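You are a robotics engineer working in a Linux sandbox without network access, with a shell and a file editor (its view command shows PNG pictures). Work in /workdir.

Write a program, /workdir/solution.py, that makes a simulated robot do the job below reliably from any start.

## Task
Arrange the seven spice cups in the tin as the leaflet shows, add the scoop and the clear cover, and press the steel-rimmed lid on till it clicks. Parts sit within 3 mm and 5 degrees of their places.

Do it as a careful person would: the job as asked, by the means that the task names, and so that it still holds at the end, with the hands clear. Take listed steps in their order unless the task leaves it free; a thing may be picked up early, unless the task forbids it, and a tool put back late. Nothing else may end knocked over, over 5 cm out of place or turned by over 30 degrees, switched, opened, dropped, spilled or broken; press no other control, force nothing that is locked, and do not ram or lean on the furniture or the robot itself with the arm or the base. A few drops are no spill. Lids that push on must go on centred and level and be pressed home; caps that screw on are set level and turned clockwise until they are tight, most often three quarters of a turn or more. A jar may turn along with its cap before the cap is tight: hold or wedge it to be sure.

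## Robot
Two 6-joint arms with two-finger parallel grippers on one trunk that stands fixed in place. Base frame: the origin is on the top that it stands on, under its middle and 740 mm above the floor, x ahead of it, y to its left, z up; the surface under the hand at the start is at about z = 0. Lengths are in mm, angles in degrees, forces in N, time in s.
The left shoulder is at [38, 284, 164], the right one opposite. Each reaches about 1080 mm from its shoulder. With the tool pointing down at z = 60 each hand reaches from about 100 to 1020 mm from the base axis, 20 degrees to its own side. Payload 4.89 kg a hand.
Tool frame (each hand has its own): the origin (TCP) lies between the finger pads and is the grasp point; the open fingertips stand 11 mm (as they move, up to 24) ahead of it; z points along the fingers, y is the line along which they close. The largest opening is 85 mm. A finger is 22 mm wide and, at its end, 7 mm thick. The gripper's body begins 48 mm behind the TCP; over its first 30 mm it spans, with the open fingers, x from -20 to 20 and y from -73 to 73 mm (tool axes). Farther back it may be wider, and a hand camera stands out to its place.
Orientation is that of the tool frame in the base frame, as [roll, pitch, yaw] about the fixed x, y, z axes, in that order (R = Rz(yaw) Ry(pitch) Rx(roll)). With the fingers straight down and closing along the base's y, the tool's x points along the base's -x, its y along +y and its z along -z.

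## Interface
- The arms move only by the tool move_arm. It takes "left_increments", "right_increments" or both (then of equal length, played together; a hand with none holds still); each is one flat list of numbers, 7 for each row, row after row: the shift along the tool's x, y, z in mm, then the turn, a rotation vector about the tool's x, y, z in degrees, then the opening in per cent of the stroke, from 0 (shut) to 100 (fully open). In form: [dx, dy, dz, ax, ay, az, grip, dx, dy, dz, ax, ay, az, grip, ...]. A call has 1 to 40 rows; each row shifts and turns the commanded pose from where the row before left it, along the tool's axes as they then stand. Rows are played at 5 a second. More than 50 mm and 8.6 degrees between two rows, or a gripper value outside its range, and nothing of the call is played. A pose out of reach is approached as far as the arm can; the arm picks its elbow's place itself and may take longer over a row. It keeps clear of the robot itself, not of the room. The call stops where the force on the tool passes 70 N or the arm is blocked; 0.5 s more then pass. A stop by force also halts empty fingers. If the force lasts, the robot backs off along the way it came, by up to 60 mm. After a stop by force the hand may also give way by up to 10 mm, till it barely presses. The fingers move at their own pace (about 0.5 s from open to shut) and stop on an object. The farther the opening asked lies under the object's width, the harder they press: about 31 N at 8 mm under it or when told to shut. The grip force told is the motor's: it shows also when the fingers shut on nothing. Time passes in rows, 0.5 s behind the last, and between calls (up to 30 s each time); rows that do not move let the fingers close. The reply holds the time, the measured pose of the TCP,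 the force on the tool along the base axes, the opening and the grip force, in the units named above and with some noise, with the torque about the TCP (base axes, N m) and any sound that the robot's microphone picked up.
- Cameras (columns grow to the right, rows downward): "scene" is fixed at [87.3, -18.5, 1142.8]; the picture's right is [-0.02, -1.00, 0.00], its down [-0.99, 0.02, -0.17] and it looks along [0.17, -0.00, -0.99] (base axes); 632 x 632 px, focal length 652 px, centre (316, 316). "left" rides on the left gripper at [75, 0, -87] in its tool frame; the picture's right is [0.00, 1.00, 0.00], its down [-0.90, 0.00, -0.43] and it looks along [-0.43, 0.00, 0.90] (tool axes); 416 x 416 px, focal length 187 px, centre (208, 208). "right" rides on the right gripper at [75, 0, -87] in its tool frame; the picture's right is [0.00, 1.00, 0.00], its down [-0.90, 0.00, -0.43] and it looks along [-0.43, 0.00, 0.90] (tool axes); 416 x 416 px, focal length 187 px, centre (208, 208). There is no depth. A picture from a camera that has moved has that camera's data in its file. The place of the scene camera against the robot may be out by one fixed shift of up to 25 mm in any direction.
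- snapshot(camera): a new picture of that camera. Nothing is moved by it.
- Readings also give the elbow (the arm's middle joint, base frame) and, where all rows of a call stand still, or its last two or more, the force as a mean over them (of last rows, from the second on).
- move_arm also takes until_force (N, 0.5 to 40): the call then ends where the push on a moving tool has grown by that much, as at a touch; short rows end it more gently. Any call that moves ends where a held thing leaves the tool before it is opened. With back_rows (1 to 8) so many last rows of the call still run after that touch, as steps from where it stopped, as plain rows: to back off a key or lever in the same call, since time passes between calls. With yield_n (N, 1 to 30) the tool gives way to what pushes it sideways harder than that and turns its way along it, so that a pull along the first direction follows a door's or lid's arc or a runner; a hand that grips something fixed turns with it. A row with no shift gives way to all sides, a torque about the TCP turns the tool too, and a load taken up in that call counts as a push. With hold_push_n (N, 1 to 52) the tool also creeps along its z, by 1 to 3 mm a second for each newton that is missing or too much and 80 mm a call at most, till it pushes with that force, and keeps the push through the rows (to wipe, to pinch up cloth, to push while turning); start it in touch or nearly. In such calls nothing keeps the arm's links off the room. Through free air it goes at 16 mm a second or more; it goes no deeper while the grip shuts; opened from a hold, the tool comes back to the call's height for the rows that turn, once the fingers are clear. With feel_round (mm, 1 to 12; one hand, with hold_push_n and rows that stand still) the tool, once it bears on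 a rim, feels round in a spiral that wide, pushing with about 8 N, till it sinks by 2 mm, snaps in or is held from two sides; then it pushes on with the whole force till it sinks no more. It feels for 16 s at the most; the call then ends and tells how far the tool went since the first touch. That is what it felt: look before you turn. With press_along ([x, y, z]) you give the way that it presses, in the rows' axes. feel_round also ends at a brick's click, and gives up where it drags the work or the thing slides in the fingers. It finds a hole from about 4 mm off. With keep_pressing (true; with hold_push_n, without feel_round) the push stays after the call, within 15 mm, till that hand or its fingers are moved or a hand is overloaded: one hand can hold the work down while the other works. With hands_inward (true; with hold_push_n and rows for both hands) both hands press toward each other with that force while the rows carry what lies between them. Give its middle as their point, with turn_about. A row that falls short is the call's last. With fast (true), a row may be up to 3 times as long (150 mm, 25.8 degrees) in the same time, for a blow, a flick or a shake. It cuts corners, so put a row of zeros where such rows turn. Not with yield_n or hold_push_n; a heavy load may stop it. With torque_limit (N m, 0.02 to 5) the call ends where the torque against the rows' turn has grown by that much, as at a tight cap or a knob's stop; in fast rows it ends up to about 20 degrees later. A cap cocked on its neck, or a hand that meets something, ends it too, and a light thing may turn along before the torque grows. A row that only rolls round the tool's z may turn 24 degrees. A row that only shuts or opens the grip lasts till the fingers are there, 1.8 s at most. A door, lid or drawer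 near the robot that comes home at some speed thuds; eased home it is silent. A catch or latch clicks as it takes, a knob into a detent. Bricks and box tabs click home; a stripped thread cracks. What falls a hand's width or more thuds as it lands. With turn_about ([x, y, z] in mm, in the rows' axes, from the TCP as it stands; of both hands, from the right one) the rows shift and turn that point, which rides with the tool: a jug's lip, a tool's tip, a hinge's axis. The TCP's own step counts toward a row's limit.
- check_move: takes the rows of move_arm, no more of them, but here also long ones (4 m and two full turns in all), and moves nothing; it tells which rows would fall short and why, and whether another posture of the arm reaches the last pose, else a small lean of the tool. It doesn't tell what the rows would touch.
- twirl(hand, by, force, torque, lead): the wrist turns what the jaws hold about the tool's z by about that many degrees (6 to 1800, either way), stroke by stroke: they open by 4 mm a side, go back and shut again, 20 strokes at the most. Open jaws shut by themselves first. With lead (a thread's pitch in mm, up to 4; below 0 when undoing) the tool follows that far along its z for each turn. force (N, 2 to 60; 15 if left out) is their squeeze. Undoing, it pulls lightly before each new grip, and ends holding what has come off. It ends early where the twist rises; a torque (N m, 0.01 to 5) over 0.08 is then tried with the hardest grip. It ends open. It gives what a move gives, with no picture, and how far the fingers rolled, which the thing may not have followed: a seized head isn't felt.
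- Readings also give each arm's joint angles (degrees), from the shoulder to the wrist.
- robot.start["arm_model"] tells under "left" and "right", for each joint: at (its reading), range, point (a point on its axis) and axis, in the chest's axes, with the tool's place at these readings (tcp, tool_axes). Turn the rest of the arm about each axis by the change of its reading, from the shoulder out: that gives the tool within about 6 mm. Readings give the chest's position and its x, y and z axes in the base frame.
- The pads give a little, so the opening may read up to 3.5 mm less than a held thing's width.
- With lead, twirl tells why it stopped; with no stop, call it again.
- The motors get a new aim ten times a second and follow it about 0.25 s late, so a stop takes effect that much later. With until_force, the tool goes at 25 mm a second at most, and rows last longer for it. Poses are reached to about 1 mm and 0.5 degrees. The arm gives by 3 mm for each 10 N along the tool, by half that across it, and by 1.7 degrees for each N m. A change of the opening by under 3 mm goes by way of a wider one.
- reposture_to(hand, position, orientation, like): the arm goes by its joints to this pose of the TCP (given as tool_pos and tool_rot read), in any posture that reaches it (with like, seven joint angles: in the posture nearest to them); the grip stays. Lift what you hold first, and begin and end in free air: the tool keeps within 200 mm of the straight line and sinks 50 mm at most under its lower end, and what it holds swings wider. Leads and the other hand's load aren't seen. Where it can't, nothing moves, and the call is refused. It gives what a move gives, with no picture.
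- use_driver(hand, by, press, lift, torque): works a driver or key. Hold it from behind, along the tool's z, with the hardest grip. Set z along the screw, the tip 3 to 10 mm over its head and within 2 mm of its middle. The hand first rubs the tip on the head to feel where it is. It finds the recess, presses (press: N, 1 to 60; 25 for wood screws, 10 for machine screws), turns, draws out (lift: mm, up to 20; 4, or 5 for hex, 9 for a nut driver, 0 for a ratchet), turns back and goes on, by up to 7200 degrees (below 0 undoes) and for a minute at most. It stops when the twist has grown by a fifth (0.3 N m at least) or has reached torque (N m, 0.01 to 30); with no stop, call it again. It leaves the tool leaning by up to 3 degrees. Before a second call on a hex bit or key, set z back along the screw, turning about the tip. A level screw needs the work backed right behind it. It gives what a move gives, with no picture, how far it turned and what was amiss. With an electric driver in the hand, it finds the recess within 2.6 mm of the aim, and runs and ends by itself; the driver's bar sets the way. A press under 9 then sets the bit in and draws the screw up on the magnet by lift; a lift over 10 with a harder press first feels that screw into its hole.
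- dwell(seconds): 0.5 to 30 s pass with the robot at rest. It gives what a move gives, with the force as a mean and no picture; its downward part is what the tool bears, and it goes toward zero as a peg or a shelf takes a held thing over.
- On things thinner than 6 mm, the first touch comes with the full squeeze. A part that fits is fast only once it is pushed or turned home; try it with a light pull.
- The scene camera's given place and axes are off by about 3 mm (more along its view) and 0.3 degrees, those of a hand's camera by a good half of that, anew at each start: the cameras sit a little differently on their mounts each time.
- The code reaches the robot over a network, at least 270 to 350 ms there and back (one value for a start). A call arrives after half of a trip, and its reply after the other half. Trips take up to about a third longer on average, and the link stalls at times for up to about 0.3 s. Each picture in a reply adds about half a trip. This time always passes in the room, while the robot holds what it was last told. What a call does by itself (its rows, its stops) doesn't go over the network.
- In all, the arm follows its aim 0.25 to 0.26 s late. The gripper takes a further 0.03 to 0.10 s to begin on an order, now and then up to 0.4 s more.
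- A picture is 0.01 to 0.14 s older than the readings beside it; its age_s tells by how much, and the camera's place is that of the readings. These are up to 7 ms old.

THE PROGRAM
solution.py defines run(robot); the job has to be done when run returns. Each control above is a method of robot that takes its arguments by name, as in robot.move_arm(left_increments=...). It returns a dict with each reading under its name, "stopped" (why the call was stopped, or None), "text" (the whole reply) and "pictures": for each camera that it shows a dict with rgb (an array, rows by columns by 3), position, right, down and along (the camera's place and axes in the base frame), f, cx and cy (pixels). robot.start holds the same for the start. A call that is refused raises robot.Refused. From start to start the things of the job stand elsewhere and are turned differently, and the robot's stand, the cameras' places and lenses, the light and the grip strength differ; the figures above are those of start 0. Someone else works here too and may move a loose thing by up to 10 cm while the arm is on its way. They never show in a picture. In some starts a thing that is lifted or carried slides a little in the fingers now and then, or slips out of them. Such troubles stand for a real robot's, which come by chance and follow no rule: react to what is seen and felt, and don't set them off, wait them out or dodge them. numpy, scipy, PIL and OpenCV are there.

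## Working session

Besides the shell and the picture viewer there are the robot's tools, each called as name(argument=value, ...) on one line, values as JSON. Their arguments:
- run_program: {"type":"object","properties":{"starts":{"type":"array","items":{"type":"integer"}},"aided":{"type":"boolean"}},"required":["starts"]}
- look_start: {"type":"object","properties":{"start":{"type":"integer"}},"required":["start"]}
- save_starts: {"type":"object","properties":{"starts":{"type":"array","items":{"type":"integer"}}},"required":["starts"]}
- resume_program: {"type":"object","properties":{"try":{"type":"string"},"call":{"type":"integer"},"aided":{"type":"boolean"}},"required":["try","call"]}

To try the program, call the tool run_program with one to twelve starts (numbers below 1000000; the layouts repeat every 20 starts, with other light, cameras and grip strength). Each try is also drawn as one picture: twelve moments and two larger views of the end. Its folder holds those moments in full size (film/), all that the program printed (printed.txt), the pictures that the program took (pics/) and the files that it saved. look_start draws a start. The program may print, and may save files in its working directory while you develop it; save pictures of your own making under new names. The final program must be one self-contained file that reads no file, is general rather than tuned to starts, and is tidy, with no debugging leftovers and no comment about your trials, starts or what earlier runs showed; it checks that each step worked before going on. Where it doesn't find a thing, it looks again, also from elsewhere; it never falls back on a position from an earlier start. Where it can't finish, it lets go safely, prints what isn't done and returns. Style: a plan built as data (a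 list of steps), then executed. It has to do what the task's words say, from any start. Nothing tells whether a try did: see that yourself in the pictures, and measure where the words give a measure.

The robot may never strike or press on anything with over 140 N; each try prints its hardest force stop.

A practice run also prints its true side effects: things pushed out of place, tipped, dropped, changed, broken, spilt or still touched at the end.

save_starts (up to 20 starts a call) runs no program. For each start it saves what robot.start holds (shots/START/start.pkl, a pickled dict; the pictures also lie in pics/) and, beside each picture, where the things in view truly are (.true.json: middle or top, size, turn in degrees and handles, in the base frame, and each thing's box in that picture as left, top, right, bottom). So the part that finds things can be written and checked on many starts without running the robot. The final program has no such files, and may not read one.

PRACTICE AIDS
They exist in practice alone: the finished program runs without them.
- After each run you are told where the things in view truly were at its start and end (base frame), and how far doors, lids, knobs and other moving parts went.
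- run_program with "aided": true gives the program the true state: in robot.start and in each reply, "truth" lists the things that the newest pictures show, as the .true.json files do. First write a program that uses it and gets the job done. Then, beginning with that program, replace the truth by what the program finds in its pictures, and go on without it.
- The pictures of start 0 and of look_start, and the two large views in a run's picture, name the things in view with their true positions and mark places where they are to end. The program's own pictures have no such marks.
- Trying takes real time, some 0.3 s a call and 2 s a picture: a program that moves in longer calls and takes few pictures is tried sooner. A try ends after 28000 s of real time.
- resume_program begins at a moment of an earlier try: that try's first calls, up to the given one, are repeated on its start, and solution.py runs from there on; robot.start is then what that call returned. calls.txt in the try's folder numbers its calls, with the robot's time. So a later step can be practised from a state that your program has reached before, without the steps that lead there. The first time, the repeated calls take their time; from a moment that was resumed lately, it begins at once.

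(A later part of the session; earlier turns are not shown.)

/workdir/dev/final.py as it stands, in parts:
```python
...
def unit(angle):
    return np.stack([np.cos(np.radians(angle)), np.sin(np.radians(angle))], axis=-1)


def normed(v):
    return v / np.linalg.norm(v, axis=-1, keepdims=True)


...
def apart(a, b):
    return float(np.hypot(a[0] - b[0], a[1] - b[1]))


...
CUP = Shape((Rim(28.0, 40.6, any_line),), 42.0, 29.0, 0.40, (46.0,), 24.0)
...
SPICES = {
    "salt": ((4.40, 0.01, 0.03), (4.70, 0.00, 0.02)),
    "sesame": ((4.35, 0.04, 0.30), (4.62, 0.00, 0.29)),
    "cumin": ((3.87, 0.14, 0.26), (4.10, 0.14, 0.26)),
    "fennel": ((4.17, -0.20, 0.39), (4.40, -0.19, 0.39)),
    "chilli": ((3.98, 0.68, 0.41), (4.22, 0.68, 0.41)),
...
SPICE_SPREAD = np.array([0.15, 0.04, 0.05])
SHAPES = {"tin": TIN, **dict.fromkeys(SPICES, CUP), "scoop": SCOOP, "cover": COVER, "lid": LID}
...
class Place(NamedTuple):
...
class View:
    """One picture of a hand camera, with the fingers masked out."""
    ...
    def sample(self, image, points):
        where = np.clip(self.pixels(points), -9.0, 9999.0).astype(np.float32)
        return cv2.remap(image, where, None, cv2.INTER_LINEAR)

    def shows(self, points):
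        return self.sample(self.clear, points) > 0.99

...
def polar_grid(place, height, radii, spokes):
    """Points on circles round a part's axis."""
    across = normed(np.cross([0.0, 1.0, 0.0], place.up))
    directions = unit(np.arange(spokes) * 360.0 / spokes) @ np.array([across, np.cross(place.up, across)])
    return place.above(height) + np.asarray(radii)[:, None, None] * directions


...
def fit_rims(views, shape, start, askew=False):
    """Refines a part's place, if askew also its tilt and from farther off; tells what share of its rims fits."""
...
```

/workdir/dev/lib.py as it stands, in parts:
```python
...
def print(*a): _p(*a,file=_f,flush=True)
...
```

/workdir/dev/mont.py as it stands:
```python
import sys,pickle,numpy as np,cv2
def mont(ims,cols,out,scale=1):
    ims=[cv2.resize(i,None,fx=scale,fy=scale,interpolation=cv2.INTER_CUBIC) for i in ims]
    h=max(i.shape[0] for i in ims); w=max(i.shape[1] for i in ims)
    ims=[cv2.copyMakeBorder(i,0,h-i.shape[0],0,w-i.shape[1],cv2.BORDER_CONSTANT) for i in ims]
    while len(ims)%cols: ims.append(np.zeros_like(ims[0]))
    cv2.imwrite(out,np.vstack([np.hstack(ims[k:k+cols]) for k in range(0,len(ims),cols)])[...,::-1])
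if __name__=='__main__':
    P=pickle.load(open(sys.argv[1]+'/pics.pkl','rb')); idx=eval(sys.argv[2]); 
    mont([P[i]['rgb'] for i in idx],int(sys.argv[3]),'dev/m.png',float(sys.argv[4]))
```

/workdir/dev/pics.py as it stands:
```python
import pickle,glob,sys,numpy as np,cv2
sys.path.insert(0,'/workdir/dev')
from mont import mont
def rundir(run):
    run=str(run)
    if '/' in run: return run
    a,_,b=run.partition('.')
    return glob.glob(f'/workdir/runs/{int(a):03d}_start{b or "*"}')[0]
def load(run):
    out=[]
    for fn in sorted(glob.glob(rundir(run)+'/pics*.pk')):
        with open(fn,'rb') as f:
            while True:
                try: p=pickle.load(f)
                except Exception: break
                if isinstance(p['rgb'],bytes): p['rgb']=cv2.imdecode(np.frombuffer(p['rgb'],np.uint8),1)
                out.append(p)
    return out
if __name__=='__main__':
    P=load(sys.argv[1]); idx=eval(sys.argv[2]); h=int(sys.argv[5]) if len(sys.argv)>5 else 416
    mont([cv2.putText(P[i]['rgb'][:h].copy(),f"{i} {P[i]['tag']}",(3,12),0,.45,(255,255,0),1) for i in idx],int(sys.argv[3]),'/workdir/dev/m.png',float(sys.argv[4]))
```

View /workdir/dev/m.png

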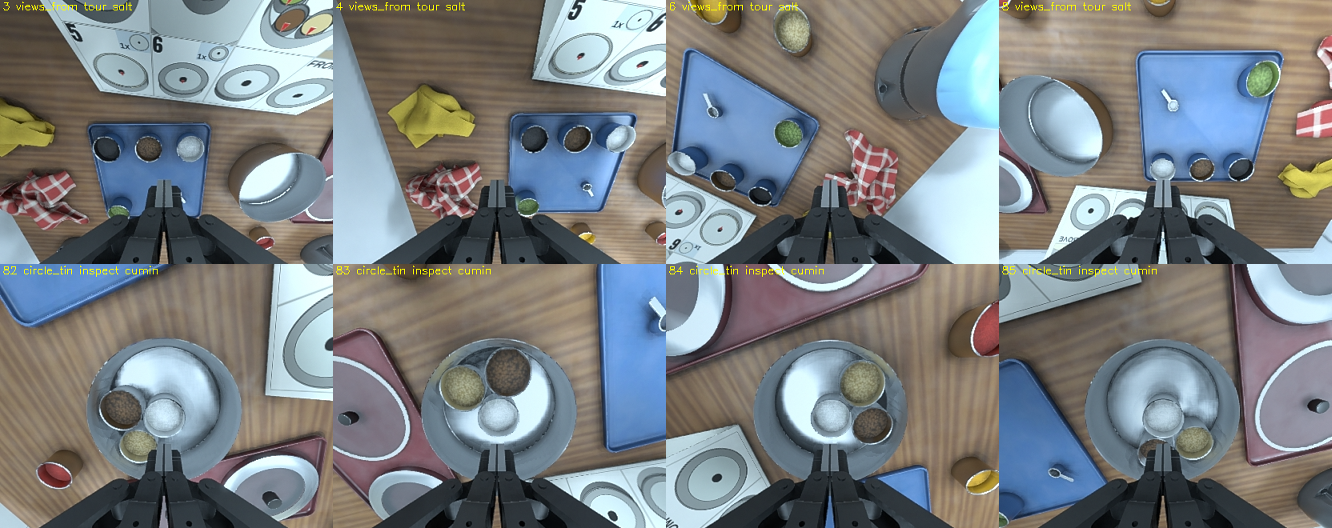

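```bash
cd /workdir/dev; cat > col1.py <<'E'
import glob,pickle,sys,os,numpy as np,cv2
from pics import load
from final import *
TN={s+' cup':s for s in SPICES}
out=[]; done=set()
for d in sorted(glob.glob('/workdir/runs/0[1-9][0-9]_start*'),reverse=True):
    st=int(d.split('start')[1])
    if not glob.glob(d+'/pics*.pk') or st in done: continue
    try: P=load(d)
    except Exception as e: continue
    if len(P)<60 or 'truth' not in P[0] or not P[0]['truth']: continue
    done.add(st)
    for i,p in enumerate(P[:220]):
        if 'last_look' in p['tag']: continue
        v=View(p,p['width'],p.get('mount',np.zeros(6)))
        H,W=v.rgb.shape[:2]
        regs=[v.rgb[int(.78*H):,int(.42*W):int(.58*W)], v.rgb[int(.9*H):,int(.3*W):int(.7*W)], v.rgb[int(.6*H):int(.7*H),int(.47*W):int(.53*W)]]
        ref=[r.reshape(-1,3).mean(0) for r in regs]
        for n,t in p['truth'].items():
            if n in TN and t.get('tilt',0)==0 and t['foot_top_z'][0]<6:
                pl=Place(np.r_[t['centre'][:2],t['foot_top_z'][0]])
                pts=polar_grid(pl,CUP.height-6.,np.arange(2.,17.,2.),24); sh=v.shows(pts)
                up=normed(v.origin-pl.foot)[2]
                if sh.mean()>.5 and up>.8 and 'cover' not in p['tag'] and 'lid' not in p['tag']:
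                    tin=p['truth'].get('round spice tin')
                    out.append(dict(st=st,side=p['side'],i=i,tag=p['tag'],sp=TN[n],rgb=np.median(v.sample(v.rgb,pts)[sh],axis=0),up=up,ref=ref,w=p['width'],intin=bool(tin) and apart(tin['centre'],t['centre'])<90))
    pickle.dump(dict(st=st,pic=P[len(P)//3]['rgb']),open(f'/tmp/pic{st}.pk','wb'))
pickle.dump(out,open('cols.pk','wb')); print(len(out),sorted(done))
E
time python3 col1.py; python3 pics.py 37.107 "[3,82,13,15]" 4 0.8
```

```text
13868 [0, 1, 2, 3, 4, 5, 6, 7, 8, 9, 10, 11, 12, 13, 14, 15, 16, 17, 18, 19, 20, 21, 22, 23, 24, 25, 26, 27, 28, 29, 30, 32, 33, 34, 36, 42, 100, 101, 102, 103, 104, 105, 106, 107, 108, 109, 110, 111, 112, 113, 114, 115, 116, 117, 118, 119]
real	1m42.469s
user	1m35.786s
sys	0m13.203s
```

View /workdir/dev/m.png

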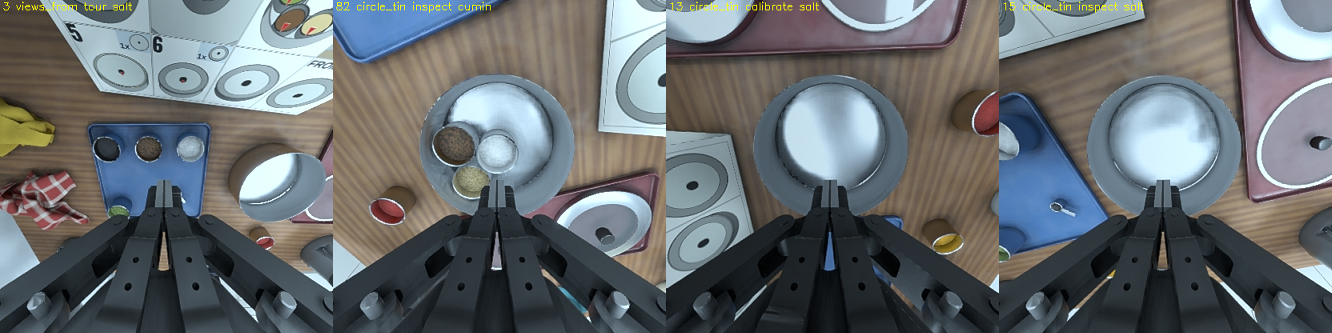

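```bash
cd /workdir/dev; cat > col2.py <<'E'
import pickle,numpy as np,cv2,collections
from final import SPICES,SPICE_SPREAD
D=pickle.load(open('cols.pk','rb')); names=list(SPICES)
def feat(rgb):
    lab=cv2.cvtColor(np.asarray(rgb,np.float32).reshape(-1,1,3),cv2.COLOR_RGB2Lab)[:,0]+[16,0,0]
    return np.c_[np.log(lab[:,0]),lab[:,1]/lab[:,0],lab[:,2]/lab[:,0]]
rgb=np.array([d['rgb'] for d in D]); sp=np.array([names.index(d['sp']) for d in D]); key=[(d['st'],d['side']) for d in D]
ref=np.array([d['ref'] for d in D]); w=np.array([d['w'] for d in D])
if __name__=='__main__':
    K=sorted(set(key)); ki=np.array([K.index(k) for k in key])
    F=feat(rgb)
    for r in range(3):
        c=np.log(ref[:,r]); c=np.c_[c[:,0]-c[:,1],c[:,2]-c[:,1],c[:,1]]
        m=np.array([np.median(c[ki==k],0) for k in range(len(K))])
        print('ref',r,'mean',m.mean(0).round(3),'between',m.std(0).round(3),'within',(c-m[ki]).std(0).round(3),'p99',np.percentile(np.abs(c-m[ki]),99,axis=0).round(3))
        s=np.log(rgb); s=np.c_[s[:,0]-s[:,1],s[:,2]-s[:,1],s[:,1]]
        ok=sp==0
        print('   salt chroma sd raw',s[ok].std(0).round(3),'after',(s-c)[ok].std(0).round(3),'after per-camera',(s-m[ki])[ok].std(0).round(3))
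    s=np.log(rgb); res=[]
    for k in range(len(K)):
        ok=(ki==k)&(sp==0)
        if ok.any(): res.append((K[k],np.median(F[ok],0).round(2)))
    res.sort(key=lambda r:r[1][2]); print(res[:6],res[-6:])
E
python3 col2.py
```

```text
ref 0 mean [ 0.039 -0.02  -2.009] between [0.047 0.045 0.164] within [0.029 0.031 0.177] p99 [0.105 0.116 0.505]
   salt chroma sd raw [0.038 0.036 0.157] after [0.04  0.042 0.238] after per-camera [0.032 0.03  0.187]
ref 1 mean [ 0.034 -0.018 -2.007] between [0.047 0.046 0.155] within [0.022 0.016 0.181] p99 [0.076 0.047 0.517]
   salt chroma sd raw [0.038 0.036 0.157] after [0.037 0.033 0.225] after per-camera [0.032 0.031 0.173]
ref 2 mean [ 0.027 -0.014 -1.489] between [0.044 0.042 0.177] within [0.067 0.076 0.286] p99 [0.28  0.313 1.076]
   salt chroma sd raw [0.038 0.036 0.157] after [0.048 0.057 0.328] after per-camera [0.031 0.03  0.197]
[((107, 'right'), array([ 4.64, -0.06, -0.11])), ((36, 'right'), array([ 4.65, -0.02, -0.07])), ((15, 'right'), array([ 4.39, -0.01, -0.05])), ((12, 'left'), array([ 4.48, -0.  , -0.03])), ((15, 'left'), array([ 4.64, -0.01, -0.03])), ((18, 'right'), array([ 4.55,  0.01, -0.03]))] [((5, 'right'), array([4.6 , 0.04, 0.08])), ((14, 'left'), array([4.64, 0.05, 0.08])), ((27, 'right'), array([4.46, 0.04, 0.08])), ((30, 'left'), array([4.64, 0.  , 0.08])), ((13, 'right'), array([4.54, 0.01, 0.09])), ((30, 'right'), array([4.71, 0.01, 0.1 ]))]
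```

```bash
cd /workdir/dev; cat > col3.py <<'E'
from col2 import *
K=sorted(set(key)); ki=np.array([K.index(k) for k in key])
lg=lambda x:np.stack([np.log(x[...,0]/x[...,1]),np.log(x[...,2]/x[...,1]),np.log(x[...,1])],-1)
S=lg(rgb); R=lg(ref[:,1])
mu=np.array([np.median(S[sp==s],0) for s in range(7)]); print(dict(zip(names,mu.round(2).tolist())))
res=S-mu[sp]
for s in range(7):
    ks=[k for k in range(len(K)) if ((ki==k)&(sp==s)).sum()>3]
    m=np.array([np.median(res[(ki==k)&(sp==s)],0) for k in ks]); r=np.array([np.median(R[ki==k],0) for k in ks])
    salt=np.array([np.median(res[(ki==k)&(sp==0)],0) if ((ki==k)&(sp==0)).any() else np.zeros(3) for k in ks])
    within=np.concatenate([res[(ki==k)&(sp==s)]-m[j] for j,k in enumerate(ks)])
    print(names[s],len(ks),'between',m.std(0).round(3),'within',within.std(0).round(3),'corr finger',[round(np.corrcoef(m[:,c],r[:,c])[0,1],2) for c in range(3)],'slope',[round(np.polyfit(r[:,c],m[:,c],1)[0],2) for c in range(3)],'corr salt',[round(np.corrcoef(m[:,c],salt[:,c])[0,1],2) for c in range(3)])
for k in [(107,'right'),(36,'right'),(15,'right'),(30,'right'),(13,'right'),(5,'right')]:
    j=K.index(k); print(k,'finger',np.median(R[ki==j],0).round(2),[np.median(res[(ki==j)&(sp==s)],0).round(2).tolist() for s in range(7) if ((ki==j)&(sp==s)).any()])
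E
python3 col3.py
```

```text
{'salt': [0.0, -0.0, -0.10999999940395355], 'sesame': [0.12999999523162842, -0.28999999165534973, -0.44999998807907104], 'cumin': [0.25, -0.2199999988079071, -1.0700000524520874], 'fennel': [-0.10000000149011612, -0.49000000953674316, -0.6000000238418579], 'chilli': [0.8700000047683716, -0.09000000357627869, -1.2799999713897705], 'mustard seed': [0.03999999910593033, 0.0, -1.350000023841858], 'turmeric': [0.28999999165534973, -1.0099999904632568, -0.4300000071525574]}
salt 89 between [0.03  0.029 0.114] within [0.022 0.024 0.123] corr finger [np.float64(0.92), np.float64(0.95), np.float64(0.59)] slope [np.float64(0.58), np.float64(0.61), np.float64(0.43)] corr salt [np.float64(1.0), np.float64(1.0), np.float64(1.0)]
sesame 73 between [0.039 0.042 0.144] within [0.023 0.048 0.119] corr finger [np.float64(0.91), np.float64(0.96), np.float64(0.65)] slope [np.float64(0.76), np.float64(0.86), np.float64(0.58)] corr salt [np.float64(0.9), np.float64(0.94), np.float64(0.7)]
cumin 81 between [0.039 0.041 0.143] within [0.03  0.042 0.115] corr finger [np.float64(0.96), np.float64(0.98), np.float64(0.65)] slope [np.float64(0.79), np.float64(0.86), np.float64(0.58)] corr salt [np.float64(0.92), np.float64(0.94), np.float64(0.71)]
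fennel 76 between [0.038 0.042 0.131] within [0.01  0.052 0.107] corr finger [np.float64(0.98), np.float64(0.95), np.float64(0.68)] slope [np.float64(0.78), np.float64(0.87), np.float64(0.57)] corr salt [np.float64(0.92), np.float64(0.94), np.float64(0.77)]
chilli 74 between [0.041 0.042 0.133] within [0.07  0.01  0.129] corr finger [np.float64(0.82), np.float64(0.98), np.float64(0.59)] slope [np.float64(0.73), np.float64(0.89), np.float64(0.51)] corr salt [np.float64(0.83), np.float64(0.95), np.float64(0.69)]
mustard seed 65 between [0.042 0.039 0.203] within [0.006 0.004 0.141] corr finger [np.float64(0.96), np.float64(0.99), np.float64(0.39)] slope [np.float64(0.86), np.float64(0.85), np.float64(0.56)] corr salt [np.float64(0.91), np.float64(0.93), np.float64(0.52)]
turmeric 69 between [0.065 0.113 0.123] within [0.046 0.123 0.09 ] corr finger [np.float64(0.56), np.float64(0.44), np.float64(0.72)] slope [np.float64(0.73), np.float64(1.05), np.float64(0.55)] corr salt [np.float64(0.59), np.float64(0.55), np.float64(0.59)]
(107, 'right') finger [-0.16  0.1  -1.84] [[-0.14000000059604645, 0.07000000029802322, -0.019999999552965164], [-0.15000000596046448, 0.09000000357627869, -0.07000000029802322], [-0.1599999964237213, 0.09000000357627869, -0.17000000178813934], [-0.1599999964237213, 0.09000000357627869, -0.0], [-0.11999999731779099, 0.10000000149011612, 0.05000000074505806], [-0.18000000715255737, 0.10000000149011612, -0.05000000074505806], [-0.15000000596046448, 0.14000000059604645, 0.14000000059604645]]
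(36, 'right') finger [-0.06  0.09 -2.04] [[-0.05999999865889549, 0.05999999865889549, -0.019999999552965164], [-0.07000000029802322, 0.07999999821186066, 0.09000000357627869], [-0.07000000029802322, 0.07000000029802322, 0.07999999821186066], [-0.07000000029802322, 0.07000000029802322, 0.10999999940395355], [-0.07000000029802322, 0.07999999821186066, 0.11999999731779099], [-0.07000000029802322, 0.07999999821186066, 0.03999999910593033], [-0.05000000074505806, 0.05999999865889549, 0.05999999865889549]]
(15, 'right') finger [-0.05  0.06 -2.08] [[-0.05000000074505806, 0.03999999910593033, -0.36000001430511475], [-0.05000000074505806, 0.05000000074505806, -0.25999999046325684], [-0.05999999865889549, 0.07000000029802322, -0.18000000715255737], [-0.07000000029802322, 0.05000000074505806, -0.18000000715255737], [-0.009999999776482582, 0.05999999865889549, -0.23999999463558197], [-0.07000000029802322, 0.07000000029802322, -0.3499999940395355], [-0.05000000074505806, 0.05000000074505806, 0.019999999552965164]]
(30, 'right') finger [ 0.11 -0.12 -2.14] [[0.05000000074505806, -0.07999999821186066, 0.05000000074505806], [0.05999999865889549, -0.10999999940395355, -0.05000000074505806], [0.05999999865889549, -0.09000000357627869, -0.05999999865889549], [0.05999999865889549, -0.10000000149011612, 0.019999999552965164], [0.07999999821186066, -0.10000000149011612, -0.029999999329447746], [0.07000000029802322, -0.09000000357627869, -0.05999999865889549], [0.07999999821186066, -0.15000000596046448, 0.03999999910593033]]
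(13, 'right') finger [ 0.08 -0.1  -2.17] [[0.05000000074505806, -0.07000000029802322, -0.17000000178813934], [0.05000000074505806, -0.09000000357627869, -0.009999999776482582], [0.05000000074505806, -0.09000000357627869, -0.019999999552965164], [0.03999999910593033, -0.10000000149011612, -0.07000000029802322], [0.07999999821186066, -0.09000000357627869, -0.09000000357627869], [0.05000000074505806, -0.07999999821186066, -0.15000000596046448], [0.07000000029802322, -0.1599999964237213, -0.10999999940395355]]
(5, 'right') finger [ 0.12 -0.07 -2.1 ] [[0.07000000029802322, -0.05999999865889549, -0.10000000149011612], [0.07000000029802322, -0.05000000074505806, 0.10000000149011612], [0.07999999821186066, -0.07000000029802322, 0.07000000029802322], [0.07000000029802322, -0.07000000029802322, -0.0], [0.09000000357627869, -0.07000000029802322, 0.029999999329447746], [0.07999999821186066, -0.07000000029802322, 0.07000000029802322], [-0.009999999776482582, 0.10999999940395355, 0.14000000059604645]]
```

```bash
cd /workdir/dev; python3 - <<'E'
s=open('col1.py').read()
s=s.replace("regs=[v.rgb[int(.78*H):,int(.42*W):int(.58*W)], v.rgb[int(.9*H):,int(.3*W):int(.7*W)], v.rgb[int(.6*H):int(.7*H),int(.47*W):int(.53*W)]]","regs=[v.rgb[int(.85*H):,int(.38*W):int(.62*W)], v.rgb[int(.92*H):,int(.38*W):int(.62*W)], v.rgb[int(.92*H):,int(.44*W):int(.56*W)]]")
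s=s.replace("w=p['width'],","w=p['width'],f=p['f'],shape=(H,W),scoop='spice scoop' in p['truth'] and apart(p['truth']['spice scoop']['centre'],t['centre'])<25,")
open('col1.py','w').write(s)
E
python3 col1.py | cut -c1-20; cat > col4.py <<'E'
from col2 import *
K=sorted(set(key)); ki=np.array([K.index(k) for k in key])
print(set(d['shape'] for d in D),min(d['f'] for d in D),max(d['f'] for d in D))
lg=lambda x:np.stack([np.log(x[...,0]/x[...,1]),np.log(x[...,2]/x[...,1])],-1)
for r in range(3):
    c=lg(ref[:,r]); m=np.array([np.median(c[ki==k],0) for k in range(len(K))]); e=c-m[ki]
    print(r,[(lo,e[(w>=lo)&(w<hi)].std(0).round(3).tolist(),np.abs(e[(w>=lo)&(w<hi)]).max().round(3)) for lo,hi in((-1,5),(5,25),(25,99)) if ((w>=lo)&(w<hi)).any()])
def table(F):
    T=[]
    for s in range(7):
        f=F[sp==s]; q=np.percentile(f[:,0],[5,35,65,95])
        T.append([np.median(f[(f[:,0]>=q[0])&(f[:,0]<=q[1])],0),np.median(f[(f[:,0]>=q[2])&(f[:,0]<=q[3])],0)])
    return np.array(T)
def ev(F,T,spread,name):
    M=np.linalg.norm((F[:,None,None]-T[None])/spread,axis=3).min(2); own=M[np.arange(len(F)),sp]; M[np.arange(len(F)),sp]=99; oth=M.min(1)
    print(name,'own',np.percentile(own,[50,90,99,99.9,100]).round(1),'margin',np.percentile(oth-own,[0,.1,1,10]).round(1),'wrong',(oth<own).sum())
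    return own,oth,M
ev(feat(rgb),np.array(list(SPICES.values())),SPICE_SPREAD,'now')
for r in (0,1,2):
    g=ref[:,r]; F=feat(np.clip(rgb*(g.mean(1,keepdims=True)/g)**.85,0,1)); T=table(F); own,oth,M=ev(F,T,SPICE_SPREAD,f'wb{r}')
print({n:t.round(2).tolist() for n,t in zip(names,T.astype(float))})
for s in range(7): print(names[s],np.percentile(F[sp==s],[.2,2,50,98,99.8],axis=0).T.round(2).tolist().__repr__()[:0],np.percentile(F[sp==s],[.2,50,99.8],axis=0).T.round(2).ravel())
for i in np.argsort(oth-own)[:12]: print(D[i]['st'],D[i]['side'],D[i]['i'],D[i]['tag'],D[i]['sp'],names[M[i].argmin()],own[i].round(1),oth[i].round(1),F[i].round(2),round(D[i]['up'],2),D[i]['scoop'])
E
python3 col4.py
```

```text
13868 [0, 1, 2, 3, 4
{(416, 416)} 187.2 187.2
0 [(-1, [0.020999999716877937, 0.014000000432133675], np.float32(0.137)), (5, [0.024000000208616257, 0.02199999988079071], np.float32(0.101)), (25, [0.019999999552965164, 0.014999999664723873], np.float32(0.056))]
1 [(-1, [0.02199999988079071, 0.014999999664723873], np.float32(0.132)), (5, [0.02500000037252903, 0.023000000044703484], np.float32(0.107)), (25, [0.020999999716877937, 0.01600000075995922], np.float32(0.051))]
2 [(-1, [0.027000000700354576, 0.019999999552965164], np.float32(0.175)), (5, [0.02800000086426735, 0.02500000037252903], np.float32(0.119)), (25, [0.023000000044703484, 0.01899999938905239], np.float32(0.06))]
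now own [ 0.9  1.7  3.9 12.8 19.8] margin [-18.9 -11.1  -1.7   2.2] wrong 172
wb0 own [ 0.6  1.1  5.4 14.9 19.5] margin [-18.8 -13.4  -2.1   2.7] wrong 183
wb1 own [ 0.6  1.1  5.4 15.  19.6] margin [-18.8 -13.4  -2.2   2.6] wrong 183
wb2 own [ 0.6  1.2  5.3 15.2 19.9] margin [-18.9 -13.3  -2.2   2.6] wrong 185
{'salt': [[4.56, -0.01, 0.0], [4.74, -0.02, -0.01]], 'sesame': [[4.33, 0.01, 0.29], [4.53, 0.01, 0.28]], 'cumin': [[3.9, 0.11, 0.24], [4.11, 0.12, 0.25]], 'fennel': [[4.17, -0.22, 0.37], [4.37, -0.21, 0.38]], 'chilli': [[3.98, 0.66, 0.39], [4.18, 0.66, 0.39]], 'mustard seed': [[3.7, 0.02, 0.0], [3.87, 0.01, 0.0]], 'turmeric': [[4.39, 0.11, 0.68], [4.56, 0.07, 0.67]]}
salt  [ 4.04  4.67  4.75 -0.07 -0.01  0.03 -0.1   0.    0.1 ]
sesame  [ 3.59  4.43  4.72 -0.09  0.01  0.11 -0.03  0.29  0.63]
cumin  [ 3.64  4.01  4.5  -0.06  0.11  0.15 -0.05  0.24  0.44]
fennel  [ 3.9   4.27  4.66 -0.28 -0.22 -0.03 -0.06  0.38  0.41]
chilli  [ 3.69  4.08  4.56 -0.03  0.66  0.71 -0.03  0.39  0.45]
mustard seed  [ 3.45  3.79  4.49 -0.04  0.01  0.03 -0.1   0.    0.06]
turmeric  [ 4.19  4.47  4.72 -0.16  0.1   0.18 -0.07  0.68  0.72]
34 left 98 press chilli salt 19.5 0.6 [ 4.7  -0.03 -0.03] 0.86 False
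34 left 99 press chilli salt 19.5 0.8 [ 4.66 -0.03 -0.03] 0.85 False
22 left 97 press chilli salt 19.9 1.3 [ 4.57 -0.05 -0.04] 0.85 False
22 left 99 press chilli salt 19.9 1.2 [ 4.55 -0.05 -0.03] 0.85 False
34 left 97 press chilli salt 19.5 0.9 [ 4.61 -0.03 -0.03] 0.86 False
22 left 98 press chilli salt 19.8 1.3 [ 4.51 -0.05 -0.04] 0.85 False
3 left 103 approach pick mustard seed chilli mustard seed 18.5 0.7 [ 3.7  -0.   -0.03] 0.93 False
3 left 102 approach pick mustard seed chilli mustard seed 18.6 0.8 [ 3.72 -0.01 -0.03] 0.93 False
3 left 100 views_from search mustard seed chilli mustard seed 18.5 0.8 [ 3.76 -0.01  0.  ] 0.95 False
3 left 101 views_from search mustard seed chilli mustard seed 17.9 0.7 [3.59 0.02 0.01] 0.97 False
3 left 99 views_from search mustard seed chilli mustard seed 16.6 1.4 [3.68 0.07 0.01] 0.97 False
13 right 39 views_from drop DROP chilli salt chilli 16.7 2.8 [3.78 0.57 0.32] 0.98 False
```

```bash
cd /workdir/dev; cat > col5.py <<'E'
from col2 import *
import col2
good=np.array([not any(t in d['tag'] for t in('press','drop','DROP','search','askew')) and not(d['st']==3 and d['i']>95) and d['up']>.85 for d in D]); print(good.sum())
D=[d for d,g in zip(D,good) if g]; rgb,sp,ref=rgb[good],sp[good],ref[good]
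def table(F):
    T=[]
    for s in range(7):
        f=F[sp==s]; q=np.percentile(f[:,0],[2,25,75,98])
        T.append([np.median(f[(f[:,0]>=q[0])&(f[:,0]<=q[1])],0),np.median(f[(f[:,0]>=q[2])&(f[:,0]<=q[3])],0)])
    return np.array(T)
def ev(F,T,spread,name):
    M=np.linalg.norm((F[:,None,None]-T[None])/spread,axis=3).min(2); own=M[np.arange(len(F)),sp]; M[np.arange(len(F)),sp]=99; oth=M.min(1)
    print(name,'own',np.percentile(own,[50,90,99,99.9,100]).round(1),'margin',np.percentile(oth-own,[0,.1,1,10]).round(1),'wrong',(oth<own).sum())
    return own,oth,M
ev(feat(rgb),np.array(list(SPICES.values())),SPICE_SPREAD,'now')
g=ref[:,0]
for e in (.6,.75,1.,.85):
    F=feat(np.clip(rgb*(g.mean(1,keepdims=True)/g)**e,0,1)); T=table(F); own,oth,M=ev(F,T,SPICE_SPREAD,f'wb{e}')
print({n:t.round(2).tolist() for n,t in zip(names,T.astype(float))})
for s in range(7): print(names[s],np.percentile(F[sp==s],[.3,50,99.7],axis=0).T.round(2).ravel())
for i in np.argsort(oth-own)[:40:2]: print(D[i]['st'],D[i]['side'],D[i]['i'],D[i]['tag'],D[i]['sp'],'>',names[M[i].argmin()],own[i].round(1),oth[i].round(1),F[i].round(2),round(D[i]['up'],2))
E
python3 col5.py
```

```text
10215
now own [0.9 1.6 3.  4.  7.9] margin [-6.3 -1.8  0.7  2.2] wrong 27
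wb0.6 own [0.6 1.  1.8 5.7 7.9] margin [-7.1 -2.7  1.6  2.5] wrong 31
wb0.75 own [0.6 1.  1.8 5.7 8. ] margin [-7.1 -2.8  1.7  2.6] wrong 32
wb1.0 own [0.7 1.2 2.1 5.8 8.1] margin [-7.1 -3.   1.3  2.5] wrong 36
wb0.85 own [0.6 1.  1.9 5.7 8. ] margin [-7.1 -2.8  1.5  2.5] wrong 33
{'salt': [[4.5, -0.01, -0.0], [4.75, -0.02, -0.01]], 'sesame': [[4.31, 0.01, 0.29], [4.56, 0.0, 0.28]], 'cumin': [[3.87, 0.11, 0.24], [4.14, 0.11, 0.24]], 'fennel': [[4.16, -0.22, 0.37], [4.41, -0.21, 0.37]], 'chilli': [[3.95, 0.65, 0.38], [4.19, 0.65, 0.39]], 'mustard seed': [[3.67, 0.01, 0.0], [3.91, 0.01, -0.01]], 'turmeric': [[4.37, 0.11, 0.68], [4.58, 0.04, 0.66]]}
salt [ 4.22  4.67  4.75 -0.06 -0.01  0.01 -0.07 -0.    0.07]
sesame [ 4.1   4.44  4.71 -0.08  0.    0.03  0.21  0.28  0.33]
cumin [3.66 4.01 4.25 0.07 0.11 0.14 0.19 0.24 0.29]
fennel [ 3.96  4.29  4.53 -0.26 -0.22 -0.2   0.34  0.37  0.4 ]
chilli [3.74 4.06 4.34 0.6  0.65 0.7  0.33 0.38 0.44]
mustard seed [ 3.46  3.8   4.09 -0.01  0.01  0.03 -0.05 -0.    0.05]
turmeric [ 4.2   4.47  4.72 -0.17  0.09  0.14  0.46  0.67  0.71]
109 right 82 approach pick turmeric sesame > turmeric 8.0 0.9 [4.54 0.07 0.68] 0.96
15 right 63 enter spice scoop salt > mustard seed 4.3 0.6 [ 3.88  0.   -0.03] 0.93
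110 left 77 approach pick turmeric turmeric > fennel 6.5 3.1 [ 4.69 -0.12  0.4 ] 0.94
27 right 33 bring cumin cup sesame > cumin 5.5 2.4 [3.58 0.07 0.19] 0.85
34 left 80 enter spice scoop salt > mustard seed 3.6 0.6 [ 3.96 -0.   -0.02] 0.93
17 left 111 circle_tin inspect turmeric turmeric > fennel 6.2 3.4 [ 4.72 -0.18  0.5 ] 0.99
15 left 32 bring cumin cup sesame > cumin 4.0 1.3 [3.85 0.07 0.19] 0.85
34 left 65 find turmeric cup turmeric > fennel 5.8 3.5 [ 4.72 -0.15  0.48] 0.93
110 left 90 circle_tin inspect cumin turmeric > fennel 5.7 3.6 [ 4.7  -0.16  0.5 ] 0.92
17 left 118 circle_tin inspect turmeric turmeric > fennel 5.8 3.6 [ 4.7  -0.16  0.5 ] 0.99
27 left 80 enter spice scoop salt > mustard seed 3.1 1.3 [ 4.05 -0.02 -0.02] 0.93
34 left 63 find turmeric cup turmeric > fennel 5.3 4.0 [ 4.72 -0.14  0.52] 0.94
17 left 135 circle_tin inspect turmeric turmeric > fennel 5.0 4.0 [ 4.68 -0.12  0.51] 0.99
17 left 74 circle_tin inspect turmeric turmeric > fennel 5.1 4.1 [ 4.69 -0.14  0.53] 0.95
17 left 132 circle_tin inspect turmeric turmeric > fennel 5.0 4.2 [ 4.69 -0.14  0.54] 0.95
19 left 78 enter spice scoop salt > mustard seed 2.4 1.7 [ 4.15 -0.01 -0.01] 0.93
19 right 29 gripped cumin cup cumin > mustard seed 2.8 2.7 [3.92 0.05 0.12] 0.86
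15 right 65 placed spice scoop salt > mustard seed 2.0 2.1 [4.21 0.   0.02] 0.94
102 left 96 circle_tin inspect scoop salt > mustard seed 2.0 2.2 [ 4.21 -0.02 -0.02] 0.95
17 left 126 circle_tin inspect turmeric turmeric > fennel 4.3 4.6 [ 4.67 -0.11  0.54] 0.9
```

```bash
cd /workdir/dev; cat > col6.py <<'E'
from pics import load
import final; from final import *
TN={'tin':'round spice tin','cover':'clear inner cover','lid':'steel-rimmed lid','scoop':'spice scoop'}
def wb(p,mode):
    rgb=p['rgb'].astype(np.float32); g=rgb[-60:,158:258].mean((0,1)); gain=((g.mean() if mode==1 else g.max())/g)**.75
    return dict(p,rgb=np.clip(rgb*gain,0,255)) if mode else p
for run in ('37.107','34.36','28.30','36.113','26.15','35.5','36.115'):
    try: P=load(run)
    except Exception: continue
    for part,tag in (('tin','circle_tin inspect'),('lid','approach pick lid'),('cover','approach pick cover'),('scoop','approach pick scoop')):
        out=[]
        Q=[p for p in P if tag in p['tag'] and TN[part] in p['truth']][:24]
        if not Q: continue
        for mode in (0,1,2):
            r=[]
            for p in Q:
                t=p['truth'][TN[part]]; c=np.r_[t['centre'][:2],t['foot_top_z'][0]]
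                if part=='scoop': c[:2]-=12*unit(t['yaw'])
                pl,sh=fit_rims([View(wb(p,mode),p['width'],p['mount'])],SHAPES[part],Place(c)); r.append((sh,apart(pl.foot,c)))
            r=np.array(r); out.append(f'{r[:,0].mean():.2f}/{r[:,0].min():.2f} e{r[:,1].mean():.1f}')
        print(run,part,len(Q),' | '.join(out))
E
python3 col6.py; cat >> col5.py <<'E'
F=feat(np.clip(rgb*(g.mean(1,keepdims=True)/g)**.75,0,1))
T=[]
for s in range(7):
    f=F[sp==s]; q=np.percentile(f[:,0],[.5,10,40,60,(97 if s==6 else 90),99.9]); T.append([np.median(f[(f[:,0]>=a)&(f[:,0]<=b)],0) for a,b in q.reshape(3,2)])
T=np.array(T); print({n:t.round(2).tolist() for n,t in zip(names,T.astype(float))}); own,oth,M=ev(F,T.round(2),SPICE_SPREAD,'three')
E
python3 col5.py | tail -2
```

```text
37.107 tin 24 0.74/0.68 e1.0 | 0.74/0.69 e1.0 | 0.74/0.69 e1.0
34.36 tin 24 0.73/0.66 e0.6 | 0.74/0.71 e0.6 | 0.74/0.71 e0.6
34.36 scoop 24 0.98/0.89 e0.5 | 0.98/0.89 e0.5 | 0.98/0.89 e0.5
28.30 tin 24 0.74/0.69 e1.2 | 0.73/0.66 e1.1 | 0.73/0.66 e1.1
28.30 lid 2 0.62/0.61 e1.0 | 0.68/0.67 e1.0 | 0.68/0.67 e1.0
28.30 cover 2 0.71/0.68 e0.5 | 0.67/0.62 e0.5 | 0.67/0.62 e0.5
28.30 scoop 2 1.00/1.00 e0.7 | 1.00/1.00 e1.0 | 1.00/1.00 e1.0
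36.113 tin 24 0.74/0.69 e0.5 | 0.73/0.69 e0.6 | 0.73/0.69 e0.6
36.113 lid 2 0.64/0.63 e1.3 | 0.61/0.59 e1.4 | 0.61/0.60 e1.4
36.113 cover 2 0.71/0.70 e1.0 | 0.71/0.68 e1.0 | 0.71/0.68 e1.0
36.113 scoop 4 1.00/0.99 e0.7 | 1.00/0.99 e0.8 | 1.00/0.99 e0.8
35.5 tin 24 0.76/0.73 e1.3 | 0.75/0.72 e1.3 | 0.75/0.72 e1.3
35.5 scoop 8 1.00/1.00 e1.5 | 1.00/1.00 e1.5 | 1.00/1.00 e1.5
36.115 tin 24 0.76/0.72 e1.0 | 0.76/0.71 e1.0 | 0.76/0.71 e1.0
36.115 lid 2 0.65/0.65 e0.9 | 0.58/0.53 e1.2 | 0.57/0.52 e1.2
36.115 cover 2 0.71/0.69 e0.9 | 0.72/0.69 e0.9 | 0.72/0.69 e0.9
36.115 scoop 2 1.00/1.00 e1.5 | 1.00/1.00 e1.4 | 1.00/1.00 e1.4
{'salt': [[4.43, -0.01, 0.0], [4.67, -0.01, -0.0], [4.75, -0.01, -0.0]], 'sesame': [[4.25, 0.01, 0.29], [4.44, 0.01, 0.28], [4.63, -0.01, 0.27]], 'cumin': [[3.81, 0.11, 0.24], [4.01, 0.12, 0.25], [4.18, 0.11, 0.25]], 'fennel': [[4.1, -0.22, 0.37], [4.28, -0.21, 0.38], [4.46, -0.21, 0.37]], 'chilli': [[3.9, 0.65, 0.38], [4.06, 0.66, 0.39], [4.25, 0.65, 0.39]], 'mustard seed': [[3.61, 0.01, 0.0], [3.8, 0.01, -0.0], [4.02, 0.01, -0.0]], 'turmeric': [[4.31, 0.11, 0.68], [4.48, 0.11, 0.68], [4.69, -0.13, 0.51]]}
three own [0.5 0.9 1.9 3.5 8.1] margin [-7.1 -0.7  1.7  2.4] wrong 13
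```

```bash
cd /workdir/dev; diff -rq src old/src_036; awk '/^DROP scoop/{p=1} p' ../runs/037_start109/log.txt | grep -B2 -E "^SETBACK the fingers" | cut -c1-150; awk '/^DROP turm/{p=1} p' ../runs/037_start104/log.txt | grep -B1 -E "^SETBACK the fingers|  choice" | grep -E "TOUCH|choice" | cut -c1-130 | head -14
```

```text
  m 1124.7 r 8 {'until_force': 4.0} [386.2  67.9  41.9] -8.0 w 18.2 F [-0.6, -0.2, -1.0] 
  m 1126.2 r 2 {'until_force': 4.0} [384.7  67.8  39.3] -8.0 w 18.2 F [-0.1, 0.7, 0.5] stopped in row 2 (right hand): TOUCH's lin
SETBACK the fingers met something on the way down
--
  m 1187.3 r 8 {'until_force': 4.0} [385.6  68.3  41.2] -7.3 w 18.0 F [0.0, 0.5, 0.1] 
  m 1188.8 r 2 {'until_force': 4.0} [384.7  68.1  39.3] -7.3 w 18.0 F [0.8, 0.1, 1.2] stopped in row 2 (right hand): TOUCH's lin
SETBACK the fingers met something on the way down
--
  m 1249.3 r 8 {'until_force': 4.0} [386.1  68.5  42.3] -7.1 w 17.9 F [-0.1, -0.6, 0.1] 
  m 1250.8 r 2 {'until_force': 4.0} [384.7  68.   39.4] -7.2 w 17.9 F [1.0, -0.3, 0.3] stopped in row 2 (right hand): TOUCH's lin
SETBACK the fingers met something on the way down
--
  m 1318.4 r 3  [395.3  66.7  31.2] -8.5 w 24.2 F [0.7, -1.3, 1.9] 
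  m 1320.1 r 3  [395.3  66.7  31.2] -8.5 w 33.5 F [-0.2, -0.1, -0.3] 
SETBACK the fingers did not close on it
--
  m 1396.0 r 3  [396.4  65.   31.3] -188.5 w 24.5 F [0.4, 0.8, 0.0] 
  m 1397.7 r 3  [396.4  65.   30.5] -188.6 w 33.9 F [0.3, -0.6, 0.3] 
SETBACK the fingers did not close on it
  choice right [  0.  180.  -60.  -74.8 300. ]
  m 1106.0 r 21 {'until_force': 4.0} [ 374.6 -189.8   89.9] -254.2 w 68.8 F [0.4, 0.1, 1.0] stopped in row 21 (right hand): TOUCH'
  choice right [  0.  180.  -75.  -74.8 300. ]
  m 1221.2 r 13 {'until_force': 4.0} [ 372.9 -180.4   62. ] -254.2 w 69.3 F [0.0, 0.4, 0.1] stopped in row 10 (right hand): TOUCH'
  choice right [  0.  180.  -75.  -74.2 300. ]
  m 1336.2 r 12 {'until_force': 4.0} [ 371.5 -180.3   69.4] -253.4 w 69.6 F [-0.2, 0.6, -1.2] stopped in row 7 (right hand): TOUCH
  choice right [  0. 180. -60. -75. 300.]
  m 1450.5 r 21 {'until_force': 4.0} [ 373.8 -190.2   89.2] -254.9 w 69.7 F [0.5, 0.5, 1.2] stopped in row 21 (right hand): TOUCH'
  choice right [  0.  180.  -45.  -74.7 240. ]
  m 1566.4 r 22 {'until_force': 4.0} [ 376.5 -202.4   88.3] -254.2 w 69.4 F [0.3, 0.4, 1.2] stopped in row 22 (right hand): TOUCH'
  choice right [  0.  180.  -60.  -73.9 300. ]
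  m 1679.1 r 21 {'until_force': 4.0} [ 373.6 -191.3   89.9] -253.6 w 68.9 F [-0.3, 0.7, 1.8] stopped in row 21 (right hand): TOUCH
  choice right [  0.  180.  -75.  -73.3 300. ]
  m 1791.9 r 13 {'until_force': 4.0} [ 369.9 -179.9   77.7] -252.5 w 68.9 F [0.9, -0.3, -0.2] stopped in row 4 (right hand): TOUCH
```

```bash
cd /workdir/dev; python3 - <<'E'
from pics import *
A=load('37.109'); B=load('37.104'); C=load('37.108'); D=load('37.101')
last=lambda P,t:[p for p in P if t in p['tag']][-1]
first=lambda P,t,k:[p for p in P if t in p['tag']][k]
ims=[first(A,'approach pick scoop',4),first(B,'seek_askew turmeric',0),first(B,'search turmeric',1),first(C,'search chilli',-2),first(D,'search mustard',1),first(D,'seek_askew mustard',0)]
mont([cv2.putText(p['rgb'][:300].copy(),p['tag'],(3,12),0,.45,(255,255,0),1) for p in ims],3,'/workdir/dev/m.png',1.)
E
```

```text
(no output)
```

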